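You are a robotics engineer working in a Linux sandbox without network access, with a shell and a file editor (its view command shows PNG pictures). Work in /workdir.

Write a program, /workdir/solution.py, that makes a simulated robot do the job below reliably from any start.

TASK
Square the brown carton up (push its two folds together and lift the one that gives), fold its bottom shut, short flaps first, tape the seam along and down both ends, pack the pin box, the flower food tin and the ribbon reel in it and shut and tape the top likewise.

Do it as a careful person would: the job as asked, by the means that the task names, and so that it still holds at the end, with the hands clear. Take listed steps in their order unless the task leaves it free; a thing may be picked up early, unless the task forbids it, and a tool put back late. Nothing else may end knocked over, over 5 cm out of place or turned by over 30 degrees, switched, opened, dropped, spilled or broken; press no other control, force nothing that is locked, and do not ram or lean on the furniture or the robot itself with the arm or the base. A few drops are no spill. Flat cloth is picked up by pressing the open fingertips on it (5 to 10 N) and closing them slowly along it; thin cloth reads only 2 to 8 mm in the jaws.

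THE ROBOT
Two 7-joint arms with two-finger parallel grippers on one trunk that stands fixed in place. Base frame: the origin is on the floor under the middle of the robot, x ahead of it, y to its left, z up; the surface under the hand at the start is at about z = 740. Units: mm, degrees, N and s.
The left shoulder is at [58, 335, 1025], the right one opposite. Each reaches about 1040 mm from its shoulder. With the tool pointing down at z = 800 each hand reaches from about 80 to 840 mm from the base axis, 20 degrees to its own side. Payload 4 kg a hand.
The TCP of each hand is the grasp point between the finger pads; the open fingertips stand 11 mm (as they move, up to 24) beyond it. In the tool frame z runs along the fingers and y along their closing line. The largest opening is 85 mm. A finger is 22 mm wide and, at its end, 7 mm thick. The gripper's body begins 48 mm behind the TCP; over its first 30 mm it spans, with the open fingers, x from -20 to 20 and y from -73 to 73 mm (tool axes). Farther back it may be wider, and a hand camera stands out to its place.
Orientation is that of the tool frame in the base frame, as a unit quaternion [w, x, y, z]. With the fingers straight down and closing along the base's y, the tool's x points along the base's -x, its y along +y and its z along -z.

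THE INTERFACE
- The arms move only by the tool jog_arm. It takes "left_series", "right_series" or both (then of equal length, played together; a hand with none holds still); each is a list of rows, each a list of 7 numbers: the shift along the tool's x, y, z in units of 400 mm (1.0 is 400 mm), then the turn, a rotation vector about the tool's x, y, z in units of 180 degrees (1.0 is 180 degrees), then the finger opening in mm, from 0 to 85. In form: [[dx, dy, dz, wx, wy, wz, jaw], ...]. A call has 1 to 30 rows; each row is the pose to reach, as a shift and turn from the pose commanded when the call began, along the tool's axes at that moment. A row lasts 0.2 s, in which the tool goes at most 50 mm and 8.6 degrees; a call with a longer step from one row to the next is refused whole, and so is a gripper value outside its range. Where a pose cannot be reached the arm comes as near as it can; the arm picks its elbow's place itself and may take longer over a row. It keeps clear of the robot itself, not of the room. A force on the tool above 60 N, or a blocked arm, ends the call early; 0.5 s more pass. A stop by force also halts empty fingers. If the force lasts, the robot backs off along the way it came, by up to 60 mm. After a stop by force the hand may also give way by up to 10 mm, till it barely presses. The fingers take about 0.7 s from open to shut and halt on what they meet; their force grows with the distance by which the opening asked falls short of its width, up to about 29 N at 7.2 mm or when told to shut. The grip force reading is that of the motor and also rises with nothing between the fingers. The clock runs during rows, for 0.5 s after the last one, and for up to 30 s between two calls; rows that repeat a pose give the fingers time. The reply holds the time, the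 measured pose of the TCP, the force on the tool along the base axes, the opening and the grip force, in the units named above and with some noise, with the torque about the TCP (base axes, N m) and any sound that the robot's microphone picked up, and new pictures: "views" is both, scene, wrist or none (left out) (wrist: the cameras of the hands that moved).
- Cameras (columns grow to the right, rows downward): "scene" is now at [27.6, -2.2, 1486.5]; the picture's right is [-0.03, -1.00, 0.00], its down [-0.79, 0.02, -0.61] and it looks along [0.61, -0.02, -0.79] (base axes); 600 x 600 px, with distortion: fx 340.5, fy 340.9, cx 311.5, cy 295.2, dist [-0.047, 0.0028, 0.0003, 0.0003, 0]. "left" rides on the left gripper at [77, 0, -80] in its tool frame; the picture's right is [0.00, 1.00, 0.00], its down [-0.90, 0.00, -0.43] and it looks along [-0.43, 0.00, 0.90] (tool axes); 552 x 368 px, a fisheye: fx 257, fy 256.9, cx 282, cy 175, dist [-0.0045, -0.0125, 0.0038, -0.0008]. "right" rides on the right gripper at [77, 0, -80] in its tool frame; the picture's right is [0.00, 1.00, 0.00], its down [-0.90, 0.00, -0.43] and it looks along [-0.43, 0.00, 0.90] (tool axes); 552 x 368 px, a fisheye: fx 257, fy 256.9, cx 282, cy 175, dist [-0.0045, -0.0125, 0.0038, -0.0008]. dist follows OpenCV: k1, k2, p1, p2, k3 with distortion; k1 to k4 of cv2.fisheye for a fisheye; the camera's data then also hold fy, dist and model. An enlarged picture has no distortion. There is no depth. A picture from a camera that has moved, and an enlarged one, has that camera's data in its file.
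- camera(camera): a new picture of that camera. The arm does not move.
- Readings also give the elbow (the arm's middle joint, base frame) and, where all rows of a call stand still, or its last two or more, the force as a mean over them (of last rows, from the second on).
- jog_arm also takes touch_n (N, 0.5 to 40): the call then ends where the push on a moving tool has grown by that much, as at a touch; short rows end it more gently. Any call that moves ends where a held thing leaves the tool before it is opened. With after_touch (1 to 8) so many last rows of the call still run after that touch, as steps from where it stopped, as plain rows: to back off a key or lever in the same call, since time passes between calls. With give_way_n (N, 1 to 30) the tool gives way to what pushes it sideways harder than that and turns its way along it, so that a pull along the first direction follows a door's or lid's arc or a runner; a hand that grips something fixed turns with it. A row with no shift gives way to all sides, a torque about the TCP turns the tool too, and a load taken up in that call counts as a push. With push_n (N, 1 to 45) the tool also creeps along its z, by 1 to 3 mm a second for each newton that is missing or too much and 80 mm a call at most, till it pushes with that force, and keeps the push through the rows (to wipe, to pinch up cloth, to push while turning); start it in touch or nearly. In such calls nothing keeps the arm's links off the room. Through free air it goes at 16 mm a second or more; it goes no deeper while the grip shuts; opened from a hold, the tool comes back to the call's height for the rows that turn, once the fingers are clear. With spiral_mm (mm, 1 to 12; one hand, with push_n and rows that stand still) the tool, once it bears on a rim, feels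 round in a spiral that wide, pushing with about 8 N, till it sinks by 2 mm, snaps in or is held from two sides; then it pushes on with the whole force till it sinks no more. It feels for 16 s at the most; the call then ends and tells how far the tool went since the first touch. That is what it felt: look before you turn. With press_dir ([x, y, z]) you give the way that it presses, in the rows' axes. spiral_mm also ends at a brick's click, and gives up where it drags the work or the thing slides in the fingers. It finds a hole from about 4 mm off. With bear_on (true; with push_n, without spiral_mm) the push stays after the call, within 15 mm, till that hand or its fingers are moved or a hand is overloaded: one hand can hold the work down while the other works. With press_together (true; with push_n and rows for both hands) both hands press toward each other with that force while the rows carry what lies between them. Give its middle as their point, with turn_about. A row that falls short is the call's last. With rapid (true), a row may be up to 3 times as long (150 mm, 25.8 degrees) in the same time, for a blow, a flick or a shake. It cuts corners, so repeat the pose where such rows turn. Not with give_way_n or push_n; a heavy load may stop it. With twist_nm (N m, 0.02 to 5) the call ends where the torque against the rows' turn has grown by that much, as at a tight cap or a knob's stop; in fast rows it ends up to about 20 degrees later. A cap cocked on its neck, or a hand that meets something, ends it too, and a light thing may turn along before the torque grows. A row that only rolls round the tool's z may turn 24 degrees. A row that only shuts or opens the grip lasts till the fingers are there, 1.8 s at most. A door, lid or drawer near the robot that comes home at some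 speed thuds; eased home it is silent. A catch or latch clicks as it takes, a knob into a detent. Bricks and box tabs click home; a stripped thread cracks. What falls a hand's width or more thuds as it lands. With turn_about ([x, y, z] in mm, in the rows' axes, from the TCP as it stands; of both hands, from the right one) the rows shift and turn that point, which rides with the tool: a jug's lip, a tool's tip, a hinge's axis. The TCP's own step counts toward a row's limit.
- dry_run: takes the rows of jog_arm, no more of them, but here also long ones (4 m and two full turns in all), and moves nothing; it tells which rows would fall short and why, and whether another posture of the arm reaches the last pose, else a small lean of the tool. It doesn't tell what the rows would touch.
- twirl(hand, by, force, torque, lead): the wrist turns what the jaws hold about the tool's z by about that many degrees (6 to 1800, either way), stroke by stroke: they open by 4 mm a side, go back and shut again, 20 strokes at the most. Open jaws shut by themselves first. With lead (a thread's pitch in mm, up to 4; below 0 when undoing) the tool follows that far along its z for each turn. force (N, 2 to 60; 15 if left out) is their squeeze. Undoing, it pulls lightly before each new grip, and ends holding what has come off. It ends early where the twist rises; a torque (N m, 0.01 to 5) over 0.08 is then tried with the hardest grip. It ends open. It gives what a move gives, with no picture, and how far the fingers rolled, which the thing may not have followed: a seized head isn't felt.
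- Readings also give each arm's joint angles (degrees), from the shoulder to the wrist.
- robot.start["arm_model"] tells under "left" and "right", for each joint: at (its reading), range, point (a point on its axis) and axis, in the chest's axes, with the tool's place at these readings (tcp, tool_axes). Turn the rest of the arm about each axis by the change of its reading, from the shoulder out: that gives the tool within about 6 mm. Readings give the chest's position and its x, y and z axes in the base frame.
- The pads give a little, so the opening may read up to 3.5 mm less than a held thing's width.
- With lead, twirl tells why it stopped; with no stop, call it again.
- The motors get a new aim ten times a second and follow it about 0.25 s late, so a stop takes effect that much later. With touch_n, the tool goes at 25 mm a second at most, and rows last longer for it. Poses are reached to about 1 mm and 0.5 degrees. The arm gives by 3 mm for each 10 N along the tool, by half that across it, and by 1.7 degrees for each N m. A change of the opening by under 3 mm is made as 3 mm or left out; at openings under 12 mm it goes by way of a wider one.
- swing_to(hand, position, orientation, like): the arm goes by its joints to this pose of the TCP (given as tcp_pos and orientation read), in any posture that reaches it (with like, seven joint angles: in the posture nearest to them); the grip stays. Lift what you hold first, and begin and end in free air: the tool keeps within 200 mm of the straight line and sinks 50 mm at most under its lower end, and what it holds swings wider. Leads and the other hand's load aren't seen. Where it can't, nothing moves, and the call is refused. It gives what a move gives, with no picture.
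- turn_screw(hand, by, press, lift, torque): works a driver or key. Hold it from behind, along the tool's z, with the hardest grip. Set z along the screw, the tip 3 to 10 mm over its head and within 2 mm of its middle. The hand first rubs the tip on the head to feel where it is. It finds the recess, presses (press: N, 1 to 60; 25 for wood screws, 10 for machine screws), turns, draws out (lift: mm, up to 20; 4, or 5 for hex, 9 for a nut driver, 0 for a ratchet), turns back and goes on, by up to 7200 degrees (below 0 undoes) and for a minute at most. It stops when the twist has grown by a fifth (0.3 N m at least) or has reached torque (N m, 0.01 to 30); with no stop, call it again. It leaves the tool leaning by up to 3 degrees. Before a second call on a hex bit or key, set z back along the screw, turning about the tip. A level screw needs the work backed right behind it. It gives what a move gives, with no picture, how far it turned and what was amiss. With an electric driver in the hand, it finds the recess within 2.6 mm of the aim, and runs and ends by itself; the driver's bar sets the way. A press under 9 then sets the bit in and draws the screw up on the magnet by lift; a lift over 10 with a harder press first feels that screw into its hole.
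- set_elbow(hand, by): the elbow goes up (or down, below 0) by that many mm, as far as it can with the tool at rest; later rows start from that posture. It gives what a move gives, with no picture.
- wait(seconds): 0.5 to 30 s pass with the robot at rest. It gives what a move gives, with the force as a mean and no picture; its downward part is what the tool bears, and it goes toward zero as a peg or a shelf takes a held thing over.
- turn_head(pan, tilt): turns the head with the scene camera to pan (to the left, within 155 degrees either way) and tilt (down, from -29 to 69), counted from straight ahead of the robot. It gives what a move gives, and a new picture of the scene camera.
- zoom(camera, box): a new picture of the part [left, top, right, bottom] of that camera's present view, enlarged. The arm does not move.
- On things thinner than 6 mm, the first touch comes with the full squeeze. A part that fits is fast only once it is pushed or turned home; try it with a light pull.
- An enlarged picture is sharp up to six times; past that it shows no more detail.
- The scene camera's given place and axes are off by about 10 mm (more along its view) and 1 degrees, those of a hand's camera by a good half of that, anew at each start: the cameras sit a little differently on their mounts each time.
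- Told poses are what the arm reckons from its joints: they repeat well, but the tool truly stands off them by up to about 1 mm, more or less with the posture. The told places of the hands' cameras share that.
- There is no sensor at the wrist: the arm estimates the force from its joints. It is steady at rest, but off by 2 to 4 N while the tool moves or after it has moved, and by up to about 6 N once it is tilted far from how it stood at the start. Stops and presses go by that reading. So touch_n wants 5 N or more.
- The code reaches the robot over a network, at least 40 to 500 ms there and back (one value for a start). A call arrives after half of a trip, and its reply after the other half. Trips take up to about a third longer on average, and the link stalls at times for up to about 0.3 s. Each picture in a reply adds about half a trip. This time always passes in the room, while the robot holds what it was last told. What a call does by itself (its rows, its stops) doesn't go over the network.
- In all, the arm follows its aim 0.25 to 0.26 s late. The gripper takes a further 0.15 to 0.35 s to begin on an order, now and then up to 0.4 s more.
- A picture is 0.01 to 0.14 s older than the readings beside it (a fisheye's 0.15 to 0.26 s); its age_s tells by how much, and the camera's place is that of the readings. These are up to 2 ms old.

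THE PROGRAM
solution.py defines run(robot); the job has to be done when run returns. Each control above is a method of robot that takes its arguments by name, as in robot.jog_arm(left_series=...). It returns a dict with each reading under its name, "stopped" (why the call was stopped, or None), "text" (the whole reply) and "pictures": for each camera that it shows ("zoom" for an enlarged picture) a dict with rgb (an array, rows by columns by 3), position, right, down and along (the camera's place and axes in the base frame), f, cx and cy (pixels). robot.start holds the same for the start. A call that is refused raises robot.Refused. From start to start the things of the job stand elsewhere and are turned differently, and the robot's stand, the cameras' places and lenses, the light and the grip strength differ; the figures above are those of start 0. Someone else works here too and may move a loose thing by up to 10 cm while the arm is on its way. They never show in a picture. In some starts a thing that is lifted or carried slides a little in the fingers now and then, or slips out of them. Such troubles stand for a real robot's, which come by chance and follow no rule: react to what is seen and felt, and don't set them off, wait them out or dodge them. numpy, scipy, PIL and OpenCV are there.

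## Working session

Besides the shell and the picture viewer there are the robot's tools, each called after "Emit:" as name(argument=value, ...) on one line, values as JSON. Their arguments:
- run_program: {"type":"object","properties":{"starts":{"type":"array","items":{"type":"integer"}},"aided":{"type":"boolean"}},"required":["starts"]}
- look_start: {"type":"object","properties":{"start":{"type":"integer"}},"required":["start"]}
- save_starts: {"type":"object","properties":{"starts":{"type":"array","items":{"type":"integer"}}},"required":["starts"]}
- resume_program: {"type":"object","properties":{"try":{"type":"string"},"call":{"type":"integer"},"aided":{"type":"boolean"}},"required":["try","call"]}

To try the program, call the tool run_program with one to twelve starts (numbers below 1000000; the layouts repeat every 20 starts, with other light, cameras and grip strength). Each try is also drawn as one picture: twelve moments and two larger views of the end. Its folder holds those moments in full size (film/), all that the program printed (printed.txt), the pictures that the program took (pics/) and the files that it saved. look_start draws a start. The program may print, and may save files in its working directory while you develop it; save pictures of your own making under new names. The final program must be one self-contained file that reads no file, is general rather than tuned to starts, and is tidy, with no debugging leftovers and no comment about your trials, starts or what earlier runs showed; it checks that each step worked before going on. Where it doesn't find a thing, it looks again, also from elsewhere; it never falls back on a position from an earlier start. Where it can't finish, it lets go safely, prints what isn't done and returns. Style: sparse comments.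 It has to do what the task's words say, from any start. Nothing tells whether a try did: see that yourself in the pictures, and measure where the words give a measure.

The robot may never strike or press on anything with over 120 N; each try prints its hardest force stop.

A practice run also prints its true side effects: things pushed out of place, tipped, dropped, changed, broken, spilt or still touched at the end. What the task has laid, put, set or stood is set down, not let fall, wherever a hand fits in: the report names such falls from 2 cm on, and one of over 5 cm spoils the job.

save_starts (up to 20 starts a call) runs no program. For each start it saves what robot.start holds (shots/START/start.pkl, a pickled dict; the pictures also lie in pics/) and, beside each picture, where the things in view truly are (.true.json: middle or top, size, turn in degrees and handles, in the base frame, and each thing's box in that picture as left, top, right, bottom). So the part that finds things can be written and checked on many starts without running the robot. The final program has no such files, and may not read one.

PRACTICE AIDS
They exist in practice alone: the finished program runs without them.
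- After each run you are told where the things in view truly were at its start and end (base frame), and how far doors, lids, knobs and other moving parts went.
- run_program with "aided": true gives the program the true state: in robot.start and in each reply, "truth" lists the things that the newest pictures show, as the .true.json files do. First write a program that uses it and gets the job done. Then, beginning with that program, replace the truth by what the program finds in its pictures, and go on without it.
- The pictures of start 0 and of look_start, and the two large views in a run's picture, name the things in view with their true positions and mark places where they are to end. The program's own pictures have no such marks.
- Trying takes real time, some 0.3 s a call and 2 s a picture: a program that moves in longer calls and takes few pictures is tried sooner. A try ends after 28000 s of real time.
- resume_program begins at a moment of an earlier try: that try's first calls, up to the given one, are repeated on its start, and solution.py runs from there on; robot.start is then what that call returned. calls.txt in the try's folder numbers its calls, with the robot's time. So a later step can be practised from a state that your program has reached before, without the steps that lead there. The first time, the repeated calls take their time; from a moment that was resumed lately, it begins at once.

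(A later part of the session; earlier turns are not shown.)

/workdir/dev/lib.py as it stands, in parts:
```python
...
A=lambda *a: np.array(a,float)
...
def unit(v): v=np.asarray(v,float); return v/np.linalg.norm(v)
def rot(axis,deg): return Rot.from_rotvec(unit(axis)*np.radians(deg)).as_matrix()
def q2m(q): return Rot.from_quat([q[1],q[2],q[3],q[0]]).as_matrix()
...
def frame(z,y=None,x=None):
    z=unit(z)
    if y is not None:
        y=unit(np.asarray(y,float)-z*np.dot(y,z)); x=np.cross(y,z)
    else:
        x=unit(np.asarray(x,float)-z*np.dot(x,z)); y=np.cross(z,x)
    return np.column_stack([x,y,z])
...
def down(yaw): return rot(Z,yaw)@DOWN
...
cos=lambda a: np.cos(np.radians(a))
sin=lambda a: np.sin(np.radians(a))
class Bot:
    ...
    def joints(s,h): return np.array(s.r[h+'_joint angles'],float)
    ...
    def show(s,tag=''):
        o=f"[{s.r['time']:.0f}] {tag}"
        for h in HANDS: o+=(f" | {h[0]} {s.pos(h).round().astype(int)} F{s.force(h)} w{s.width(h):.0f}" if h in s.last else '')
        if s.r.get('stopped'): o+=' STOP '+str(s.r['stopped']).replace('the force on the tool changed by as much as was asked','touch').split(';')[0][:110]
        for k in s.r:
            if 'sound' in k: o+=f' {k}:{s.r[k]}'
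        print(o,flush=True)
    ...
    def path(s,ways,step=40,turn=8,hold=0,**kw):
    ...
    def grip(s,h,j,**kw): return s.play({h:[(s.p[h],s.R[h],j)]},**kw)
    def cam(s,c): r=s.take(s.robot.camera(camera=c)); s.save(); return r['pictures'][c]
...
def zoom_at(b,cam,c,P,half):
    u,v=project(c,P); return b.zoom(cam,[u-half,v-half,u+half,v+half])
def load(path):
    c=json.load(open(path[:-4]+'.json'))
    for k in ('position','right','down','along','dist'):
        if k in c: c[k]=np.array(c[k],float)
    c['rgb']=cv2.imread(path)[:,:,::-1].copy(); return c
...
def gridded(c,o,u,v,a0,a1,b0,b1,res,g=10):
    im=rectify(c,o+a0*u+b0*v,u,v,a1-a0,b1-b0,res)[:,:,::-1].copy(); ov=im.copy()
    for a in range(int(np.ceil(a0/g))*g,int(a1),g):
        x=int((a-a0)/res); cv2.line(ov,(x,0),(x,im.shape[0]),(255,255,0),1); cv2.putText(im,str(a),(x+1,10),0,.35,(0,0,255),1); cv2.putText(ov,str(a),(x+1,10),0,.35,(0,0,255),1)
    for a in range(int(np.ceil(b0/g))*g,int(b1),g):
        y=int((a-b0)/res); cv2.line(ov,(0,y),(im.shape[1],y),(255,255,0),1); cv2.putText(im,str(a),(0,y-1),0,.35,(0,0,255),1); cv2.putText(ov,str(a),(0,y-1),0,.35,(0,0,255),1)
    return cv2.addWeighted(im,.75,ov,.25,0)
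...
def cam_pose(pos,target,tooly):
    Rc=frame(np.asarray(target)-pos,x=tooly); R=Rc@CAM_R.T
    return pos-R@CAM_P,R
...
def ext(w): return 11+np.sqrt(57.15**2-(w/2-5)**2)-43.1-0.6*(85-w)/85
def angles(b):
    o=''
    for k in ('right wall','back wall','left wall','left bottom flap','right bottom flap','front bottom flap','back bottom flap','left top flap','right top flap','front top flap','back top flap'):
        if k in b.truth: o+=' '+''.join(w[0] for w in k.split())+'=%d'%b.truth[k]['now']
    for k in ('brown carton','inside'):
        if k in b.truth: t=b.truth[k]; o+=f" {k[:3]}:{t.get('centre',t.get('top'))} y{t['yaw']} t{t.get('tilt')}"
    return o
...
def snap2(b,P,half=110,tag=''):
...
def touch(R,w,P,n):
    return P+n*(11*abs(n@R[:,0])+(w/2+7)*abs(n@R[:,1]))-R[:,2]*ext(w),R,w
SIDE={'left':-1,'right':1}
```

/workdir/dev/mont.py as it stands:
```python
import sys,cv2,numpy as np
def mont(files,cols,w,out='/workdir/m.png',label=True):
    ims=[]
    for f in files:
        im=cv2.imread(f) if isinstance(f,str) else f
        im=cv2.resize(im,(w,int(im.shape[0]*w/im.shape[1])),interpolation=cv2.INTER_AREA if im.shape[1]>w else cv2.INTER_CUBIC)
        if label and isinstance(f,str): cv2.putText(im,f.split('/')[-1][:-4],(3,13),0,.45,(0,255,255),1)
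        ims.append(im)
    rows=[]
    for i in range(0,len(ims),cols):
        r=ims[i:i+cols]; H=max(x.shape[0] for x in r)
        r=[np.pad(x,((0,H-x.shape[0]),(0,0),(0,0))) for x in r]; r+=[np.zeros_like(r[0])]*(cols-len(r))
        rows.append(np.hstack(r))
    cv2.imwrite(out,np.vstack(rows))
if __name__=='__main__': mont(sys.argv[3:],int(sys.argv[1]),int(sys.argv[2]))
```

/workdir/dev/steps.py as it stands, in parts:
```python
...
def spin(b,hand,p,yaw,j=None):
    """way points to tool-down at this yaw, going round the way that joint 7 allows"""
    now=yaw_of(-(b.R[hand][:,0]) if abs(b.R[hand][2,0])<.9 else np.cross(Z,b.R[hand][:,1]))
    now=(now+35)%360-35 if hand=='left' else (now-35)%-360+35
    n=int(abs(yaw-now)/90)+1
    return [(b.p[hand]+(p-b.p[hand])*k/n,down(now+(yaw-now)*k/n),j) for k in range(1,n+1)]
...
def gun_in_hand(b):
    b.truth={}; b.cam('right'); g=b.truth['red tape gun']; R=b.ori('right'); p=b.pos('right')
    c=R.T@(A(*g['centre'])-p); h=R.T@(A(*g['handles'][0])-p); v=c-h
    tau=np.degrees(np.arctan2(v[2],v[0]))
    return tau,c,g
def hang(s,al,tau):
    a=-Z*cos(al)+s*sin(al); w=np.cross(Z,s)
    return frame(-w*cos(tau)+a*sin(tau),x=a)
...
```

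View /workdir/m.png

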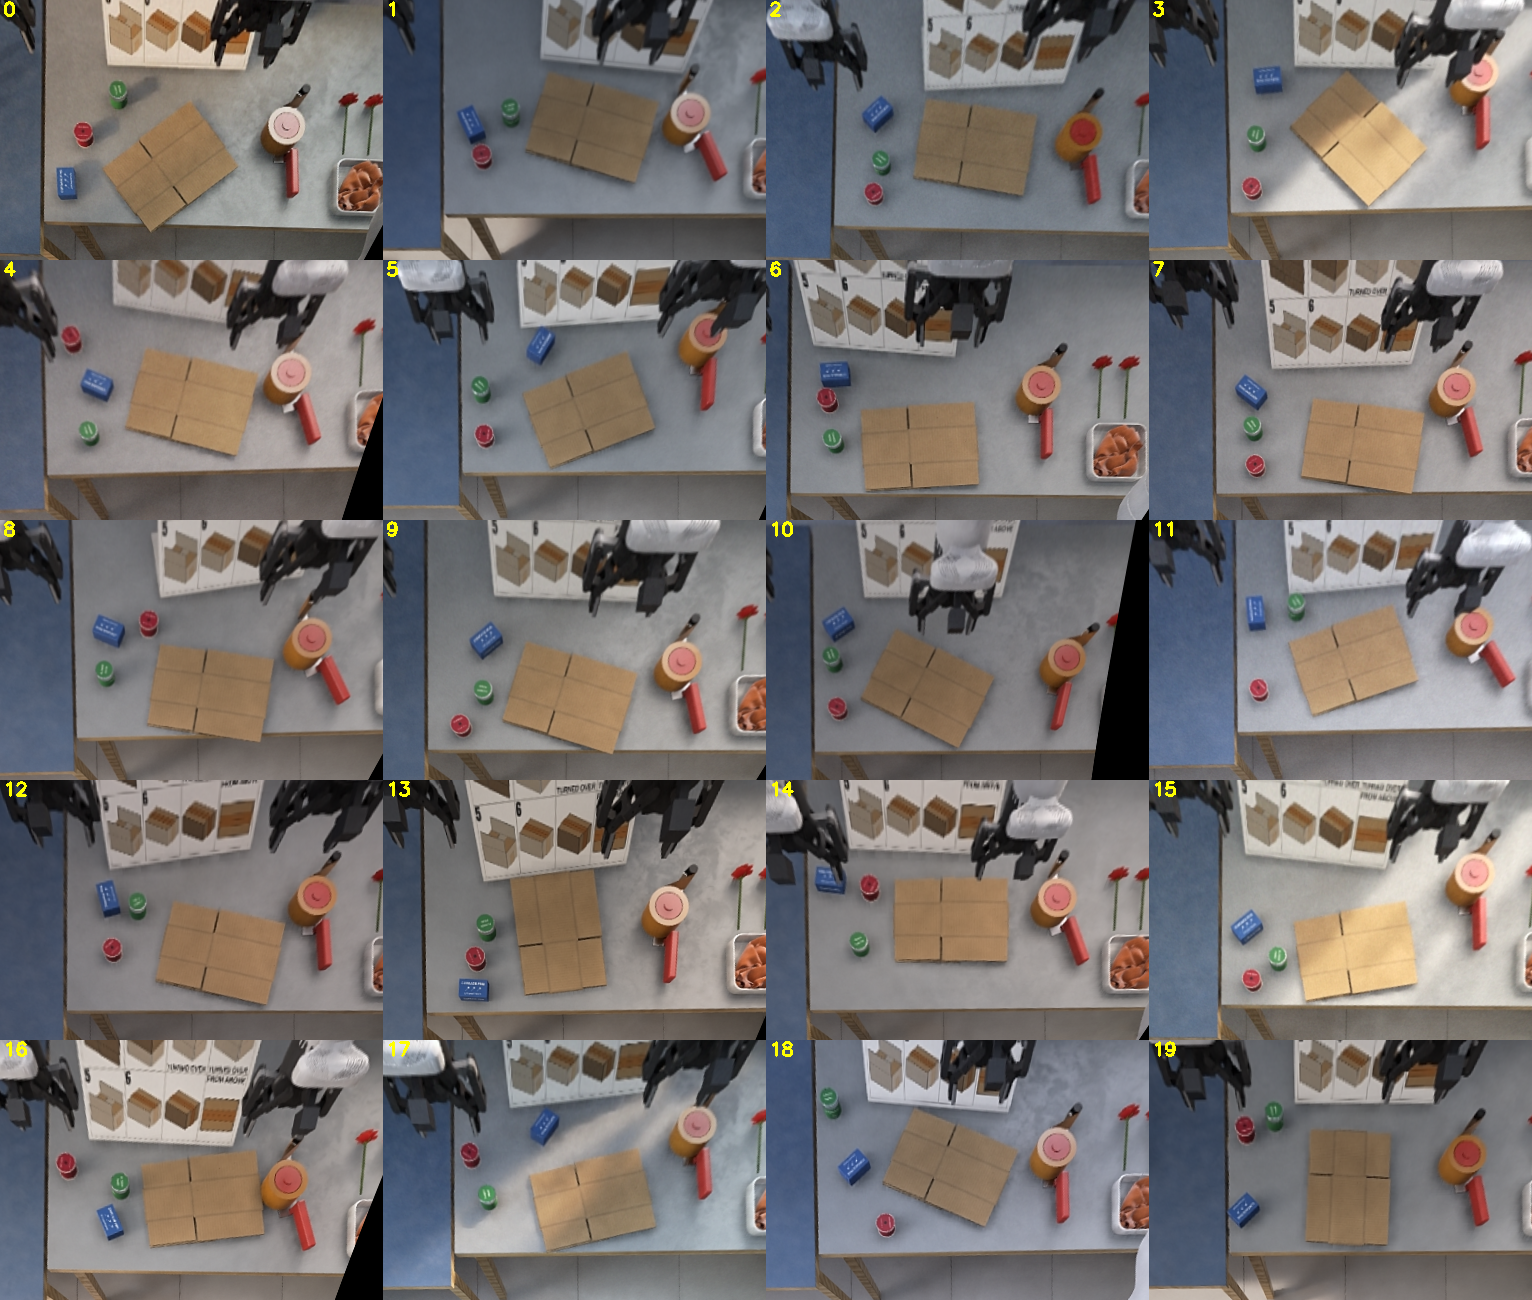

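```bash
cd /workdir; cat >> dev/steps.py <<'E'
def roll(b,G,e,half,G1,e1,clear,tag=''):
    """G grip point, e squeeze axis (to the left)"""
    W=60;B=40
    def hands(G,e,az,gap):
        up=rot(e,az)@Z
        o={}
        for k,sg in SIDE.items():
            R=frame(sg*e*cos(B)-up*sin(B),x=up)
            o[k]=(G-sg*e*(half+gap)-R@A(11,0,ext(W)),R,W)
        return o
    def go(l,**kw): b.path({k:[w[k] for w in l] for k in SIDE},**kw)
    go([hands(G+Z*60,e,-55,55),hands(G,e,-55,25)]); b.show(); print(b.joints('left'),b.joints('right'))
    go([hands(G,e,-55,-4.5)],step=6,hold=2); b.show('squeezed')
    top=740+clear
    go([hands(A(*G[:2],top),e,-55,-4.5)],step=15)
    go([hands(A(*(G+(G1-G)*t)[:2],top),unit(e+(e1-e)*t),-55+90*t,-4.5) for t in (1/3,2/3,1)],step=20,turn=6); b.show('rolled')
    go([hands(G1+Z*10,e1,35,-4.5)],step=15); go([hands(G1,e1,35,-4.5)],step=4,hold=2); b.show('down'); print(b.joints('left'),b.joints('right'))
    go([hands(G1,e1,35,10)],step=4); go([hands(G1,e1,35,30),hands(G1+Z*60,e1,35,60)]); b.show()
E
cat > solution.py <<'E'
import sys,time; sys.path.insert(0,'/workdir/dev')
from steps import *
def run(robot):
    b=Bot(robot); P=A(500,-130,880); zt=915.5
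    O,s=b.S['O'],b.S['s']; w=np.cross(Z,s)
    p,R=b.S['home']
    b.path({'right':[(A(400,-350,1100),hang(s,-70,20)),(p+Z*200,R),(p+Z*110,)]}); b.show(); print(gun_in_hand(b)[:2])
    b.path({'right':[(p+Z*2,)]},step=10,hold=2); b.show(); print(gun_in_hand(b))
    b.grip('right',45); b.path({'right':[(p+Z*150,)]})
    # far wall
    pc,Rc=cam_pose(O-s*230+Z*180-w*60,O-s*100+Z*30,A(0,1,0)*0+np.cross(s,Z)*-1)
    b.path({'left':spin(b,'left',A(620,60,1000),90,60)+[(O-s*170-w*130+Z*110,frame(-Z*.8+w*.6+s*.1,x=-s))]}); b.show(); b.cam('left')
    b.path({'left':[(A(500,150,1000),down(90))],'right':[(A(500,-400,1000),down(-90))]})
    O,R=snap2(b,P,130)
    e=R[:,2]*np.sign(R[1,2])
    roll(b,O,e,73.7,A(500,-130,740+103.5),Y,172)
    O,R=snap2(b,P,130)
    e=R[:,2]*np.sign(R[1,2])
    roll(b,O,e,73.7,A(500,-130,740+54.5),Y,130)
    b.path({'left':[(A(500,150,1000),down(90))],'right':[(A(500,-400,1000),down(-90))]})
    O,R=snap2(b,P,130); print(O,R); print({k:(v['centre'],v.get('pivot')) for k,v in b.truth.items() if 'centre' in v})
E
```

```text
(no output)
```

```bash
cd /workdir; tail -3 runs/033_start2/calls.txt
```

```text
145 294.8 s jog_arm
146 297.8 s jog_arm
147 298.1 s zoom
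```

Emit:
resume_program(try="033_start2", call=147, aided=true)

```text
start 2: the program ran to its end; ended at 362 s after 31 calls; force stops 0; side effects: none; picture: runs/034_start2/film.png
truly, at the start (base frame, mm): brown carton middle [565.0, -100.0, 742.0], turned -99.0 degrees; pin box middle [639.0, 122.0, 754.0], turned 135.0 degrees; brown carton inside top [521.0, -94.0, 813.0], turned -99.0 degrees; flower food tin middle [490.0, 107.0, 760.0], turned -126.0 degrees; ribbon reel middle [401.0, 127.0, 755.0], turned 130.0 degrees; brown carton left bottom flap middle [488.0, -58.0, 748.0], turned to 0.0 degrees (shut 90.0, open 0.0); brown carton back bottom flap middle [459.0, -226.0, 751.0], turned to 0.0 degrees (shut 90.0, open 0.0); brown carton back wall middle [544.0, -239.0, 751.0], turned to 178.0 degrees (shut 90.0, open 0.0); brown carton left wall middle [570.0, -70.0, 748.0], turned to 2.0 degrees (shut 90.0, open 0.0); brown carton front bottom flap middle [480.0, -87.0, 742.0], turned to 0.0 degrees (shut 90.0, open 0.0); brown carton back top flap middle [630.0, -251.0, 751.0], turned to 0.0 degrees (shut 90.0, open 0.0); brown carton left top flap middle [651.0, -83.0, 748.0], turned to 0.0 degrees (shut 90.0, open 0.0); red tape gun middle [536.0, -480.0, 769.0], turned 8.0 degrees; brown carton front top flap middle [650.0, -113.0, 742.0], turned to 0.0 degrees (shut 90.0, open 0.0); carton leaflet middle [836.0, -218.0, 873.0], turned -86.0 degrees
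truly, at the end (base frame, mm): brown carton middle [500.0, -202.0, 792.0], turned -180.0 degrees; pin box middle [639.0, 122.0, 754.0], turned 135.0 degrees; flower food tin middle [490.0, 107.0, 760.0], turned -126.0 degrees; ribbon reel middle [401.0, 127.0, 755.0], turned 130.0 degrees; brown carton front top flap middle [500.0, -201.0, 879.0], turned to 1.0 degrees (shut 90.0, open 0.0); brown carton back top flap middle [497.0, -58.0, 879.0], turned to 0.0 degrees (shut 90.0, open 0.0); red tape gun middle [544.0, -478.0, 769.0], turned 8.0 degrees; brown carton back wall middle [497.0, -58.0, 792.0], turned to 90.9 degrees (shut 90.0, open 0.0); brown carton right top flap middle [397.0, -130.0, 875.0], turned to 0.7 degrees (shut 90.0, open 0.0); brown carton left top flap middle [600.0, -129.0, 875.0], turned to 0.0 degrees (shut 90.0, open 0.0); brown carton front bottom flap middle [500.0, -166.0, 742.0], turned to 90.1 degrees (shut 90.0, open 0.0); brown carton back bottom flap middle [497.0, -94.0, 742.0], turned to 90.1 degrees (shut 90.0, open 0.0); brown carton left wall middle [600.0, -129.0, 792.0], turned to 89.1 degrees (shut 90.0, open 0.0); brown carton right wall middle [397.0, -130.0, 792.0], turned to 89.1 degrees (shut 90.0, open 0.0); brown carton left bottom flap middle [565.0, -130.0, 746.0], turned to 89.8 degrees (shut 90.0, open 0.0); brown carton right bottom flap middle [432.0, -130.0, 746.0], turned to 89.8 degrees (shut 90.0, open 0.0)
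truly, parts that move: brown carton left bottom flap turns from 90 (shut) to 0 (open) degrees: 0 at the start, 0 to 90 on the way, 89.8 at the end; brown carton back bottom flap turns from 90 (shut) to 0 (open) degrees: 0 at the start, 0 to 90.3 on the way, 90.1 at the end; brown carton back wall turns from 90 (shut) to 0 (open) degrees: 178 at the start, 90.9 to 178 on the way, 90.9 at the end; brown carton left wall turns from 90 (shut) to 0 (open) degrees: 2 at the start, 2 to 89.1 on the way, 89.1 at the end; brown carton front bottom flap turns from 90 (shut) to 0 (open) degrees: 0 at the start, 0 to 90.3 on the way, 90.1 at the end; brown carton back top flap turns from 90 (shut) to 0 (open) degrees: 0 at the start, -0.3 to 0.3 on the way, 0 at the end; brown carton left top flap turns from 90 (shut) to 0 (open) degrees: 0 at the start, 0 to 0 on the way, 0 at the end; brown carton front top flap turns from 90 (shut) to 0 (open) degrees: 0 at the start, 0 to 1 on the way, 1 at the end
.5  22.6 142.4]
[327] squeezed | l [466 -22 865] F[1.9 6.5 3.9] w62 | r [ 499 -208  864] F[-1.  -8.1  5.5] w60
[333] rolled | l [503 -36 914] F[ 0.8  6.7 -3.2] w61 | r [ 503 -226  914] F[ 0.  -9.2  1.2] w59
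[337] down | l [505 -37 849] F[0.8 4.6 1.6] w61 | r [ 503 -226  846] F[-0.3 -8.8  4.3] w60
[-17.6  97.2 -96.7  77.3  47.1  64.9  24.6] [-34.9  68.2 -43.7  77.4  -9.1  76.2  80.5]
  ! stopped in row 3 (left hand): the held thing left the tool; the commanded pose is now the measured one
[341]  | l [502  25 907] F[ 3.2 -3.  -5. ] w60 | r [ 502 -286  907] F[0.3 0.  1.6] w59
      lw=89 lbf=89 rbf=89 fbf=90 bbf=90 ltf=0 rtf=0 ftf=1 btf=0 O[ 500 -132  844] u[   0    2 -100] h[-100    1    0]
[345]  | l [497 -11 848] F[ 4.1 -2.6 -0.9] w60 | r [ 495 -252  844] F[-3.  -0.6 -0.9] w59
[-27.6 106.4 -86.9 132.6 159.8  56.4   0.1] [-74.1  85.9 -66.  129.8  14.4  -2.4 148.7]
[347] squeezed | l [499 -37 849] F[ 3.2  4.7 -1.9] w60 | r [ 496 -227  845] F[-3.4 -8.7 -0.5] w59
[353] rolled | l [504 -36 872] F[ 1.7  3.5 -4.5] w60 | r [ 502 -225  872] F[-1.  -7.1  2. ] w59
[356] down | l [503 -36 797] F[ 1.6  4.6 -2.9] w60 | r [ 502 -225  797] F[ 0.1 -7.9  1.4] w59
[ -16.6  106.3 -102.5   76.3   57.7   69.1   23.2] [-32.2  71.2 -37.6  77.1 -11.4  73.4  86. ]
[360]  | l [502  25 858] F[ 1.4 -3.1 -2.6] w60 | r [ 502 -286  858] F[1.4 1.2 0.1] w59
      lw=89 lbf=89 rbf=89 fbf=90 bbf=90 ltf=0 rtf=0 ftf=1 btf=0 O[ 500 -130  792] u[-100    0    0] h[  0   0 100]
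[ 500.  -130.5  792. ] [[-1.  0. -0.]
 [-0. -0.  1.]
 [-0.  1.  0.]]
{'brown carton': ([500.0, -202.0, 792.0], None), 'pin box': ([639.0, 122.0, 754.0], None), 'flower food tin': ([490.0, 107.0, 760.0], None), 'ribbon reel': ([401.0, 127.0, 755.0], None), 'front top flap': ([500.0, -201.0, 879.0], [500.0, -202.0, 843.0]), 'back top flap': ([497.0, -58.0, 879.0], [497.0, -58.0, 843.0]), 'red tape gun': ([544.0, -478.0, 769.0], None), 'back wall': ([497.0, -58.0, 792.0], [397.0, -60.0, 792.0]), 'right top flap': ([397.0, -130.0, 875.0], [397.0, -130.0, 839.0]), 'left top flap': ([600.0, -129.0, 875.0], [600.0, -129.0, 839.0]), 'front bottom flap': ([500.0, -166.0, 742.0], [500.0, -202.0, 742.0]), 'back bottom flap': ([497.0, -94.0, 742.0], [497.0, -58.0, 742.0]), 'left wall': ([600.0, -129.0, 792.0], [597.0, -59.0, 792.0]), 'right wall': ([397.0, -130.0, 792.0], [400.0, -200.0, 792.0]), 'left bottom flap': ([565.0, -130.0, 746.0], [600.0, -129.0, 746.0]), 'right bottom flap': ([432.0, -130.0, 746.0], [397.0, -130.0, 746.0])}
```

```bash
cd /workdir; cat runs/034_start2/printed.txt | head -12 | cut -c1-250; python dev/mont.py 2 700 $(ls runs/034_start2/pics/*zoom.png | tail -3) runs/034_start2/pics/*left.png
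```

```text
state /workdir/runs/033_start2/state_297.8.pkl
[303]  | r [ 491 -504  877] F[-3.6 -2.4 -2.8] w22
(np.float64(33.840723419059394), array([ 56.1, -17.9,  29.4]))
[307]  | r [ 492 -503  771] F[ 0.6 -1.1 -0.4] w22
(np.float64(1.91263649687204), array([ 55.1, -17.2,   0.9]), {'name': 'red tape gun', 'centre': [544.0, -478.0, 771.0], 'size': [307.0, 125.0, 58.0], 'yaw': 8.0, 'tilt': 1, 'foot_top_z': [739.0, 803.0], 'handles': [[454.0, -508.0, 772.0]]})
  ! left hand out of reach, approached as far as the arm can: row 1 (row 1: joint 6, 7 at its end (1 is at the shoulder); short by 3.0 mm and 4.0 degrees)
[312]  | l [489  66 987] F[ 1.5 -0.9 -1.6] w55
      lw=89 lbf=90 rbf=90 fbf=90 bbf=90 rtf=0 ftf=0 btf=0 O[ 485 -114  861] u[99 17  0] h[   0    0 -100]
  ! left hand out of reach, approached as far as the arm can: row 10 (row 10: joint 4 at its end (1 is at the shoulder); short by 15.0 mm and 7.0 degrees)
[322]  | l [462  46 932] F[ 3.6 -3.2 -0.8] w60 | r [ 507 -262  923] F[-1.4 -0.6  0. ] w61
[-23.7  72.1 -87.9 144.9 145.7  69.6 -36.8] [-74.2  77.8 -77.7 118.2  11.5  22.6 142.4]
[327] squeezed | l [466 -22 865] F[1.9 6.5 3.9] w62 | r [ 499 -208  864] F[-1.  -8.1  5.5] w60
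```

View /workdir/m.png

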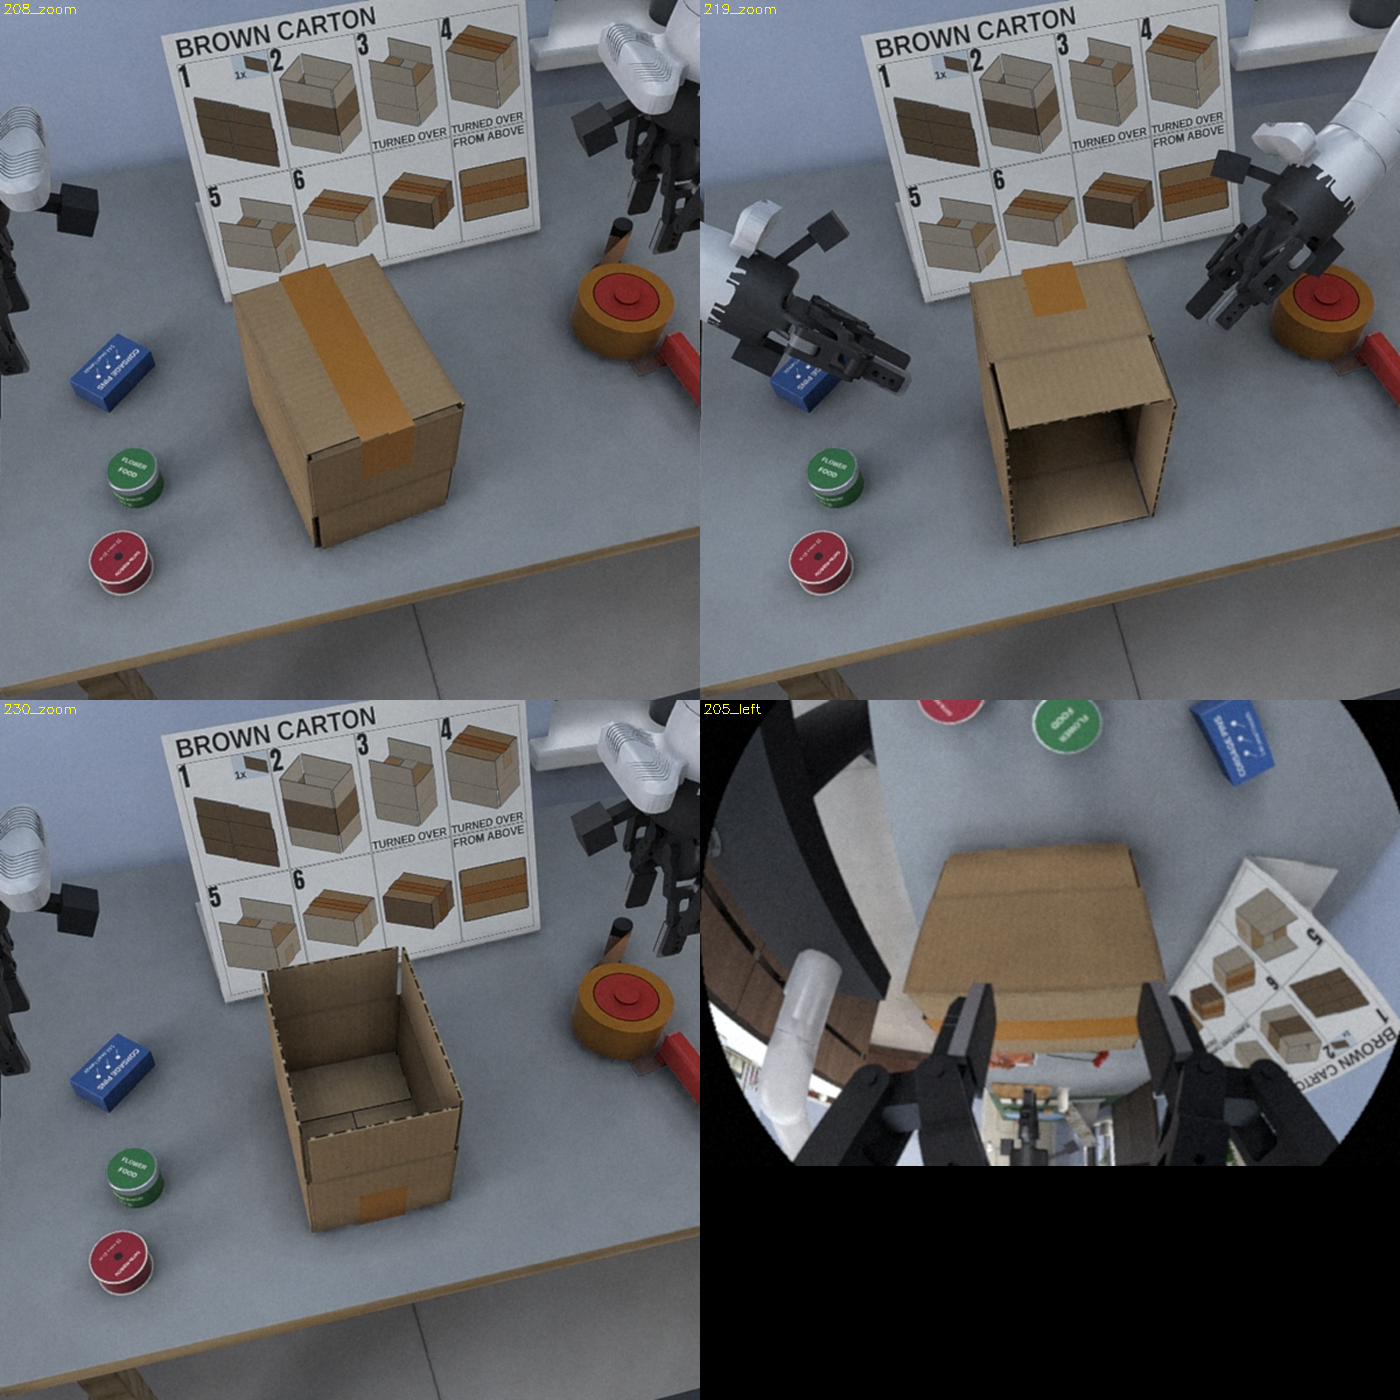

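```bash
cd /workdir; cat > solution.py <<'E'
import sys,time; sys.path.insert(0,'/workdir/dev')
from steps import *
def run(robot):
    b=Bot(robot); sc=robot.start['pictures']['scene']; log=[]
    c=b.truth['brown carton']; C=A(*c['centre'][:2],740); y0=c['yaw']
    def z(P,half,tag):
        b.truth={}; p=zoom_at(b,'scene',sc,P,half)
        log.append(dict(tag=tag,cam=p,truth=dict(b.truth),r={k:v for k,v in b.r.items() if k.startswith(('left_','right_'))}))
        pickle.dump(log,open('log.pkl','wb'))
    b.path({'left':spin(b,'left',A(450,300,1000),180,0),'right':spin(b,'right',A(450,-450,1050),-180,0)})
    z(A(550,-130,740),150,'all'); z(C+rot(Z,y0)@X*70,85,'flat')
    for l,r in ((A(620,130,850),A(620,-300,850)),(A(420,60,850),A(420,-250,850)),(A(480,100,1000),A(480,-250,1000))):
        b.path({'left':[(l,)],'right':[(r,)]},hold=2); b.show()
        z(l-Z*10,50,'left'); z(r-Z*10,50,'right')
    P=A(450,0,1000); v=unit(P-sc['position'])
    b.path({'right':[(A(450,-450,1050),)],'left':[(A(450,100,1000),down(90),58),(P-Y*100,frame(-Y,x=-v))]},hold=2); b.show(); z(P,90,'gx')
    b.path({'left':[(P-Y*100,frame(-Y,y=v*np.sign(np.cross(v,-Y)[2])))]},hold=2); b.show(); z(P,90,'gy')
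    b.path({'left':[(A(450,100,1000),down(90),0)]})
    def hands(C,yaw,dz):
        u=rot(Z,yaw)@X; o={}
        for k,uu,zz in (('left',-75,8.5),('right',200,12)):
            R=frame(-Z*cos(12)+SIDE[k]*Y*sin(12),x=SIDE[k]*Y)
            o[k]=touch(R,0,C+u*uu+Z*(zz+dz),Z)
        return o
    def go(l,**kw): b.path({k:[w[k] for w in l] for k in SIDE},**kw)
    b.path({'right':spin(b,'right',A(480,-250,950),-90,0)})
    go([hands(C,y0,60),hands(C,y0,5)],hold=2); b.show()
    for dz in (0,-2,-4):
        go([hands(C,y0,dz)],step=3,hold=2); b.show(dz)
    C1=A(520,-60,740)
    go([hands(C+(C1-C)*t,y0+(-90-y0)*t,-4) for t in np.linspace(0,1,9)[1:]],step=12,hold=2); b.show('dragged')
    go([hands(C1,-90,100)]); b.path({'left':[(A(450,300,1000),)],'right':[(A(450,-450,1050),)]})
    z(C1-Y*70,85,'flat'); print(angles(b),b.truth['left wall']['now'])
E
```

```text
(no output)
```

Emit:
run_program(starts=[0], aided=true)

```text
start 0: the program ran to its end; ended at 45 s after 27 calls; force stops 0; side effects: none; picture: runs/035_start0/film.png
truly, at the start (base frame, mm): brown carton middle [439.0, -25.0, 742.0], turned -52.0 degrees; pin box middle [419.0, 228.0, 754.0], turned 4.0 degrees; brown carton inside top [404.0, -52.0, 813.0], turned -52.0 degrees; flower food tin middle [679.0, 79.0, 760.0], turned 15.0 degrees; ribbon reel middle [563.0, 179.0, 755.0], turned -91.0 degrees; brown carton back wall middle [525.0, -135.0, 751.0], turned to 178.0 degrees (shut 90.0, open 0.0); brown carton back bottom flap middle [457.0, -188.0, 751.0], turned to 0.0 degrees (shut 90.0, open 0.0); brown carton back top flap middle [593.0, -81.0, 751.0], turned to 0.0 degrees (shut 90.0, open 0.0); brown carton front bottom flap middle [371.0, -78.0, 742.0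], turned to 0.0 degrees (shut 90.0, open 0.0); brown carton left bottom flap middle [355.0, -52.0, 748.0], turned to 0.0 degrees (shut 90.0, open 0.0); brown carton left wall middle [420.0, -1.0, 748.0], turned to 2.0 degrees (shut 90.0, open 0.0); brown carton left top flap middle [485.0, 50.0, 748.0], turned to 0.0 degrees (shut 90.0, open 0.0); red tape gun middle [548.0, -420.0, 769.0], turned 3.0 degrees; brown carton front top flap middle [507.0, 29.0, 742.0], turned to 0.0 degrees (shut 90.0, open 0.0); carton leaflet middle [883.0, -95.0, 873.0], turned -89.0 degrees
truly, at the end (base frame, mm): brown carton middle [515.0, -54.0, 742.0], turned -87.0 degrees; pin box middle [419.0, 228.0, 754.0], turned 4.0 degrees; brown carton inside top [471.0, -57.0, 813.0], turned -87.0 degrees; flower food tin middle [679.0, 79.0, 760.0], turned 15.0 degrees; ribbon reel middle [563.0, 179.0, 755.0], turned -91.0 degrees; red tape gun middle [548.0, -420.0, 769.0], turned 3.0 degrees; orange napkin middle [424.0, -663.0, 760.0], its own corners [[451.0, -688.0, 745.0], [498.0, -729.0, 751.0], [360.0, -686.0, 753.0], [357.0, -595.0, 744.0]], 16% lying open; square dish middle [432.0, -660.0, 755.0], turned -90.0 degrees; brown carton back bottom flap middle [437.0, -199.0, 751.0], turned to 0.0 degrees (shut 90.0, open 0.0); brown carton back wall middle [523.0, -194.0, 751.0], turned to 178.0 degrees (shut 90.0, open 0.0); red rose middle [624.0, -615.0, 754.0], turned -63.0 degrees; brown carton left bottom flap middle [431.0, -29.0, 748.0], turned to 0.0 degrees (shut 90.0, open 0.0); brown carton left wall middle [513.0, -24.0, 748.0], turned to 2.0 degrees (shut 90.0, open 0.0); brown carton back top flap middle [610.0, -189.0, 751.0], turned to 0.0 degrees (shut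 90.0, open 0.0); taped posy middle [519.0, 676.0, 795.0], turned 90.0 degrees; brown carton left top flap middle [596.0, -19.0, 748.0], turned to 0.0 degrees (shut 90.0, open 0.0)
truly, parts that move: brown carton back wall turns from 90 (shut) to 0 (open) degrees: 178 at the start, 178 to 178 on the way, 178 at the end; brown carton back bottom flap turns from 90 (shut) to 0 (open) degrees: 0 at the start, 0 to 0 on the way, 0 at the end; brown carton back top flap turns from 90 (shut) to 0 (open) degrees: 0 at the start, 0 to 0 on the way, 0 at the end; brown carton front bottom flap turns from 90 (shut) to 0 (open) degrees: 0 at the start, 0 to 0.1 on the way, 0.1 at the end; brown carton left bottom flap turns from 90 (shut) to 0 (open) degrees: 0 at the start, 0 to 0 on the way, 0 at the end; brown carton left wall turns from 90 (shut) to 0 (open) degrees: 2 at the start, 2 to 2 on the way, 2 at the end; brown carton left top flap turns from 90 (shut) to 0 (open) degrees: 0 at the start, 0 to 0 on the way, 0 at the end; brown carton front top flap turns from 90 (shut) to 0 (open) degrees: 0 at the start, 0 to 0.1 on the way, 0.1 at the end
[10]  | l [620 130 850] F[0.2 0.4 1.7] w0 | r [ 620 -300  850] F[-1.  -1.3  1.6] w0
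[13]  | l [420  60 850] F[-0.7  0.1 -0.3] w0 | r [ 420 -250  850] F[-2.7 -3.   1.7] w0
[15]  | l [ 480  100 1000] F[0.  1.1 1.8] w0 | r [ 480 -250 1000] F[-2.9 -2.6 -0.3] w0
[21]  | l [ 450 -100 1000] F[ 1.7 -1.9  0.6] w58 | r [ 450 -450 1050] F[-0.4 -2.1  2.2] w0
[25]  | l [ 450 -100 1000] F[ 2.  -0.4  2.1] w58
[34]  | l [393  39 780] F[-0.3 -2.1  0.2] w0 | r [ 562 -188  783] F[-2.1 -3.1  1.4] w0
[35] 0 | l [393  39 775] F[ 0.3 -0.1  2.1] w0 | r [ 562 -188  778] F[-1.7 -3.1  2.4] w0
[36] -2 | l [393  38 774] F[0.5 0.3 4.6] w0 | r [ 563 -187  778] F[-1.7 -3.5  4.9] w0
[37] -4 | l [393  38 774] F[0.5 0.5 8.1] w0 | r [ 563 -187  777] F[-3.3 -3.9  9.3] w0
[41] dragged | l [519  19 774] F[-1.3  2.   8.1] w0 | r [ 520 -263  778] F[-1.4  3.5  9.7] w0
 bw=178 lw=2 lbf=0 bbf=0 ltf=0 btf=0 bro:[515.0, -54.0, 742.0] y-87.0 t0 ins:[471.0, -57.0, 813.0] y-87.0 tNone 2.0
```

```bash
cd /workdir; ls runs/035_start0/pics/*zoom.png | wc -l; python dev/mont.py 4 400 $(ls runs/035_start0/pics/*zoom.png)
```

```text
11
```

View /workdir/m.png

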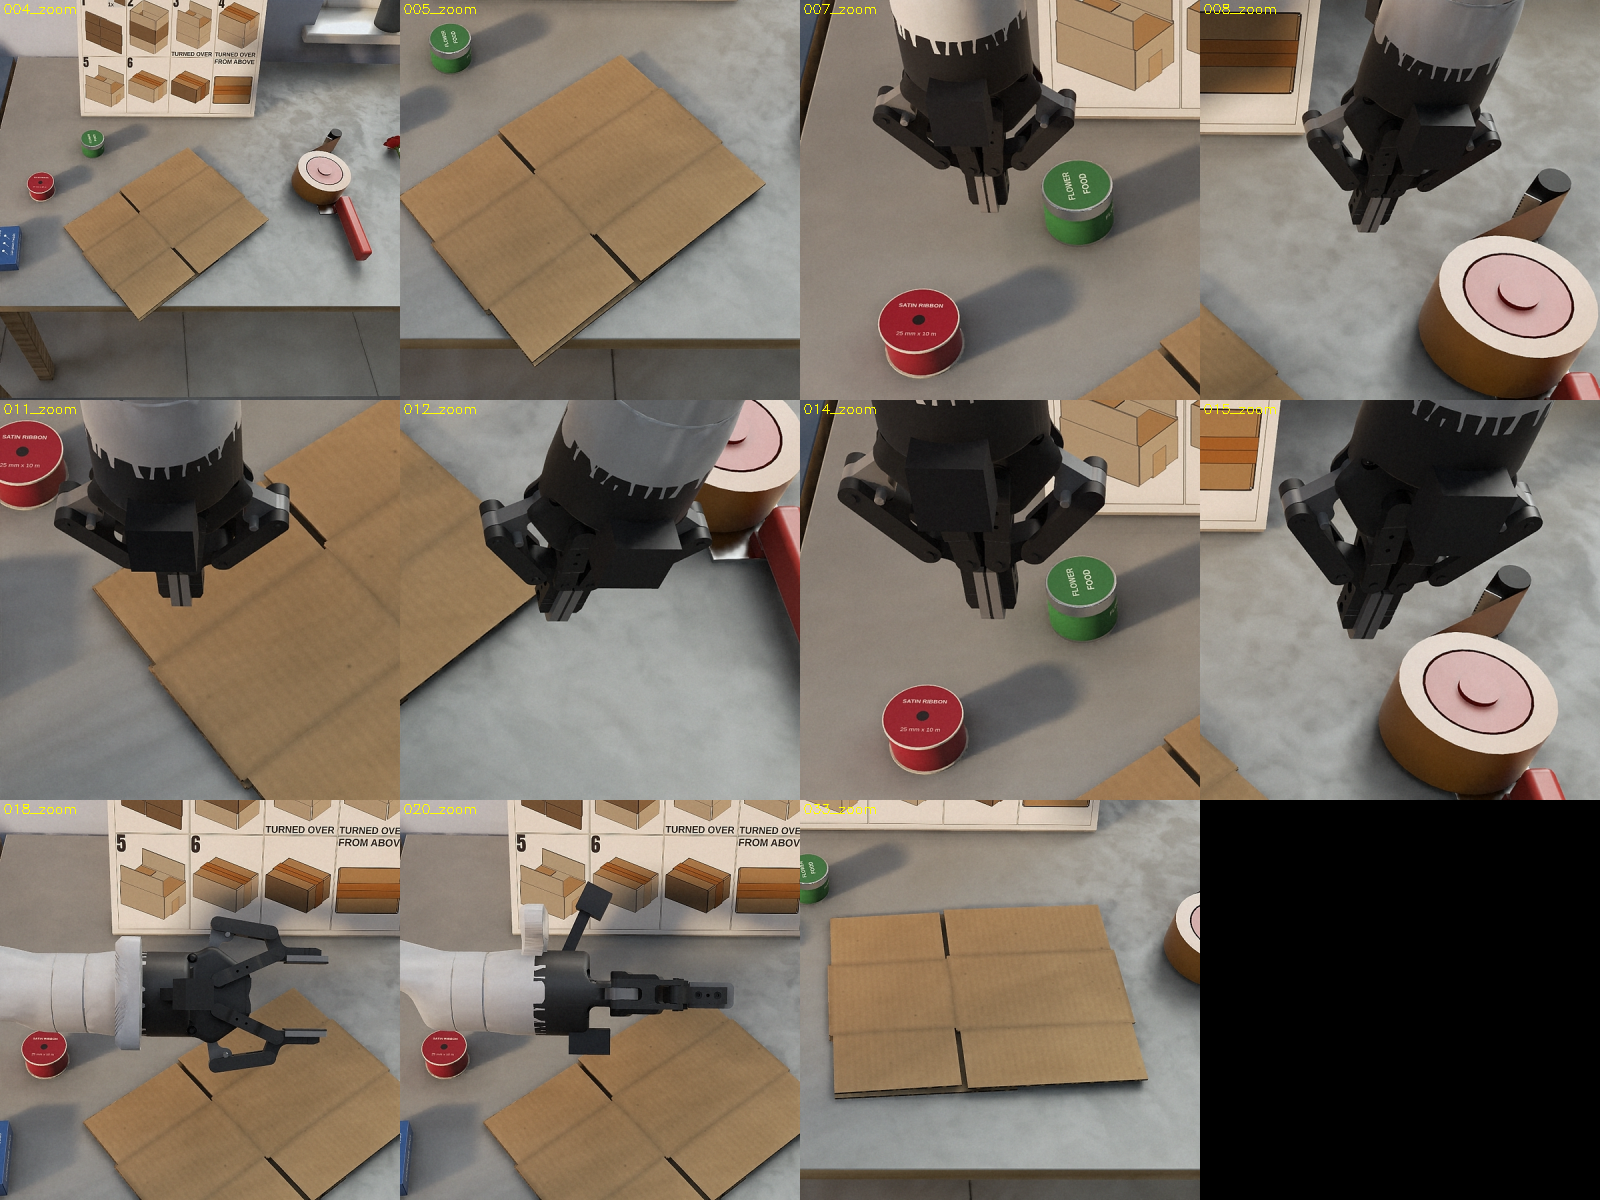

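```bash
cd /workdir; cat > /tmp/g.py <<'E'
import sys; sys.path.insert(0,'/workdir/dev')
from lib import *
L=pickle.load(open('runs/035_start0/log.pkl','rb'))
ims=[]
for e in L:
    if e['tag'] in('gx','gy'):
        p=A(*e['r']['left_tcp_pos']); R=q2m(e['r']['left_orientation']); print(e['r']['left_gripper_width'],{k:v for k,v in e['cam'].items() if k!='rgb'})
        ims.append(gridded(e['cam'],p,R[:,2],R[:,1] if e['tag']=='gx' else -R[:,0],-220,50,-110,100,0.3))
cv2.imwrite('m.png',np.hstack(ims))
print(L[0]['truth'].keys())
for i in range(20):
    s=pickle.load(open(f'shots/{i}/start.pkl','rb')); t=json.load(open(f'shots/{i}/pics/000_scene.true.json'))['things']
    print(i,s['chest position'],np.round(s['pictures']['scene']['position']),s.get('head pan, tilt'),[o['foot_top_z'] for o in t if o['name']=='brown carton'],np.round(s['left_tcp_pos']),np.round(s['right_tcp_pos']))
E
python /tmp/g.py
```

```text
57.6 {'position': array([  27.6,   -2.2, 1486.5]), 'right': array([-0., -1.,  0.]), 'down': array([-0.8,  0. , -0.6]), 'along': array([ 0.6, -0. , -0.8]), 'f': 1125.4, 'cx': 325.1, 'cy': 371.0, 'age_s': 0.031}
57.6 {'position': array([  27.6,   -2.2, 1486.5]), 'right': array([-0., -1.,  0.]), 'down': array([-0.8,  0. , -0.6]), 'along': array([ 0.6, -0. , -0.8]), 'f': 1125.4, 'cx': 325.1, 'cy': 371.0, 'age_s': 0.043}
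dict_keys(['brown carton', 'pin box', 'inside', 'flower food tin', 'ribbon reel', 'red tape gun', 'left top flap', 'orange napkin', 'square dish', 'front top flap', 'left wall', 'back bottom flap', 'red rose', 'taped posy', 'back wall', 'left bottom flap'])
0 [0.1, -0.1, 1025.0] [  28.   -2. 1486.] [-1.5, 52.6] [[740.0, 743.0]] [ 517.  257. 1040.] [ 511. -185. 1038.]
1 [0.1, 0.1, 1024.8] [  13.   -7. 1472.] [-5.8, 63.2] [[740.0, 743.0]] [ 490.  235. 1062.] [ 512. -182. 1026.]
2 [0.0, 0.2, 1025.0] [  23.  -21. 1484.] [-15.0, 54.5] [[740.0, 743.0]] [517. 167. 976.] [ 487. -242. 1071.]
3 [-0.1, -0.0, 1024.8] [  28.  -15. 1488.] [-10.3, 51.2] [] [ 509.  188. 1040.] [ 480. -254. 1016.]
4 [-0.1, 0.3, 1024.9] [  29.   19. 1490.] [12.4, 50.0] [] [ 410.  207. 1078.] [ 500. -213.  991.]
5 [0.1, -0.2, 1024.7] [  28.    9. 1487.] [5.9, 52.5] [[740.0, 743.0]] [526. 135. 994.] [ 466. -280. 1068.]
6 [0.0, -0.1, 1024.9] [  36.   -1. 1498.] [-0.4, 44.8] [[740.0, 743.0]] [ 468.  275. 1078.] [ 454.  -74. 1076.]
7 [-0.1, 0.0, 1024.8] [  21.  -11. 1480.] [-8.2, 57.5] [[740.0, 743.0]] [ 518.  166. 1040.] [ 494. -226. 1013.]
8 [0.1, 0.0, 1024.9] [  26.   -4. 1485.] [-3.1, 53.8] [[740.0, 743.0]] [ 507.  196. 1022.] [ 470. -272. 1045.]
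9 [-0.2, 0.0, 1024.7] [  28.   -8. 1487.] [-5.7, 52.4] [[740.0, 743.0]] [ 470.  274. 1053.] [ 431. -160. 1058.]
10 [-0.1, 0.0, 1024.8] [  21.   24. 1483.] [17.5, 55.0] [] [ 453.  300. 1080.] [ 455.  -59. 1007.]
11 [0.1, 0.2, 1024.8] [  33.   -7. 1489.] [-4.5, 49.3] [[740.0, 743.0]] [ 506.  197. 1055.] [ 474. -267. 1013.]
12 [-0.0, 0.1, 1025.0] [  32.    6. 1493.] [3.6, 48.4] [[740.0, 743.0]] [ 520.  158. 1034.] [ 480. -256. 1062.]
13 [-0.0, -0.1, 1024.7] [  11.   -4. 1470.] [-3.4, 64.7] [[740.0, 743.0]] [ 513.  179. 1017.] [ 426. -173. 1080.]
14 [0.1, -0.2, 1024.8] [  40.    6. 1505.] [3.5, 40.7] [] [ 428.  168. 1070.] [ 508. -194.  983.]
15 [-0.0, -0.1, 1024.7] [  19.  -11. 1478.] [-8.5, 58.8] [[740.0, 743.0]] [ 510.  187. 1042.] [ 496. -222. 1006.]
16 [-0.2, -0.2, 1024.9] [  33.   18. 1497.] [11.6, 46.0] [[740.0, 743.0]] [502. 207. 999.] [ 494. -228. 1002.]
17 [0.0, -0.0, 1024.9] [  34.   -4. 1495.] [-2.9, 46.9] [[740.0, 743.0]] [ 434.  151. 1071.] [ 486. -245. 1066.]
18 [-0.0, -0.1, 1024.8] [  20.   -8. 1479.] [-5.6, 58.2] [[740.0, 743.0]] [ 524.  344. 1014.] [ 530. -119. 1020.]
19 [0.2, 0.0, 1024.8] [  31.    3. 1491.] [1.8, 49.8] [] [ 522.  153. 1018.] [ 503. -206. 1050.]
```

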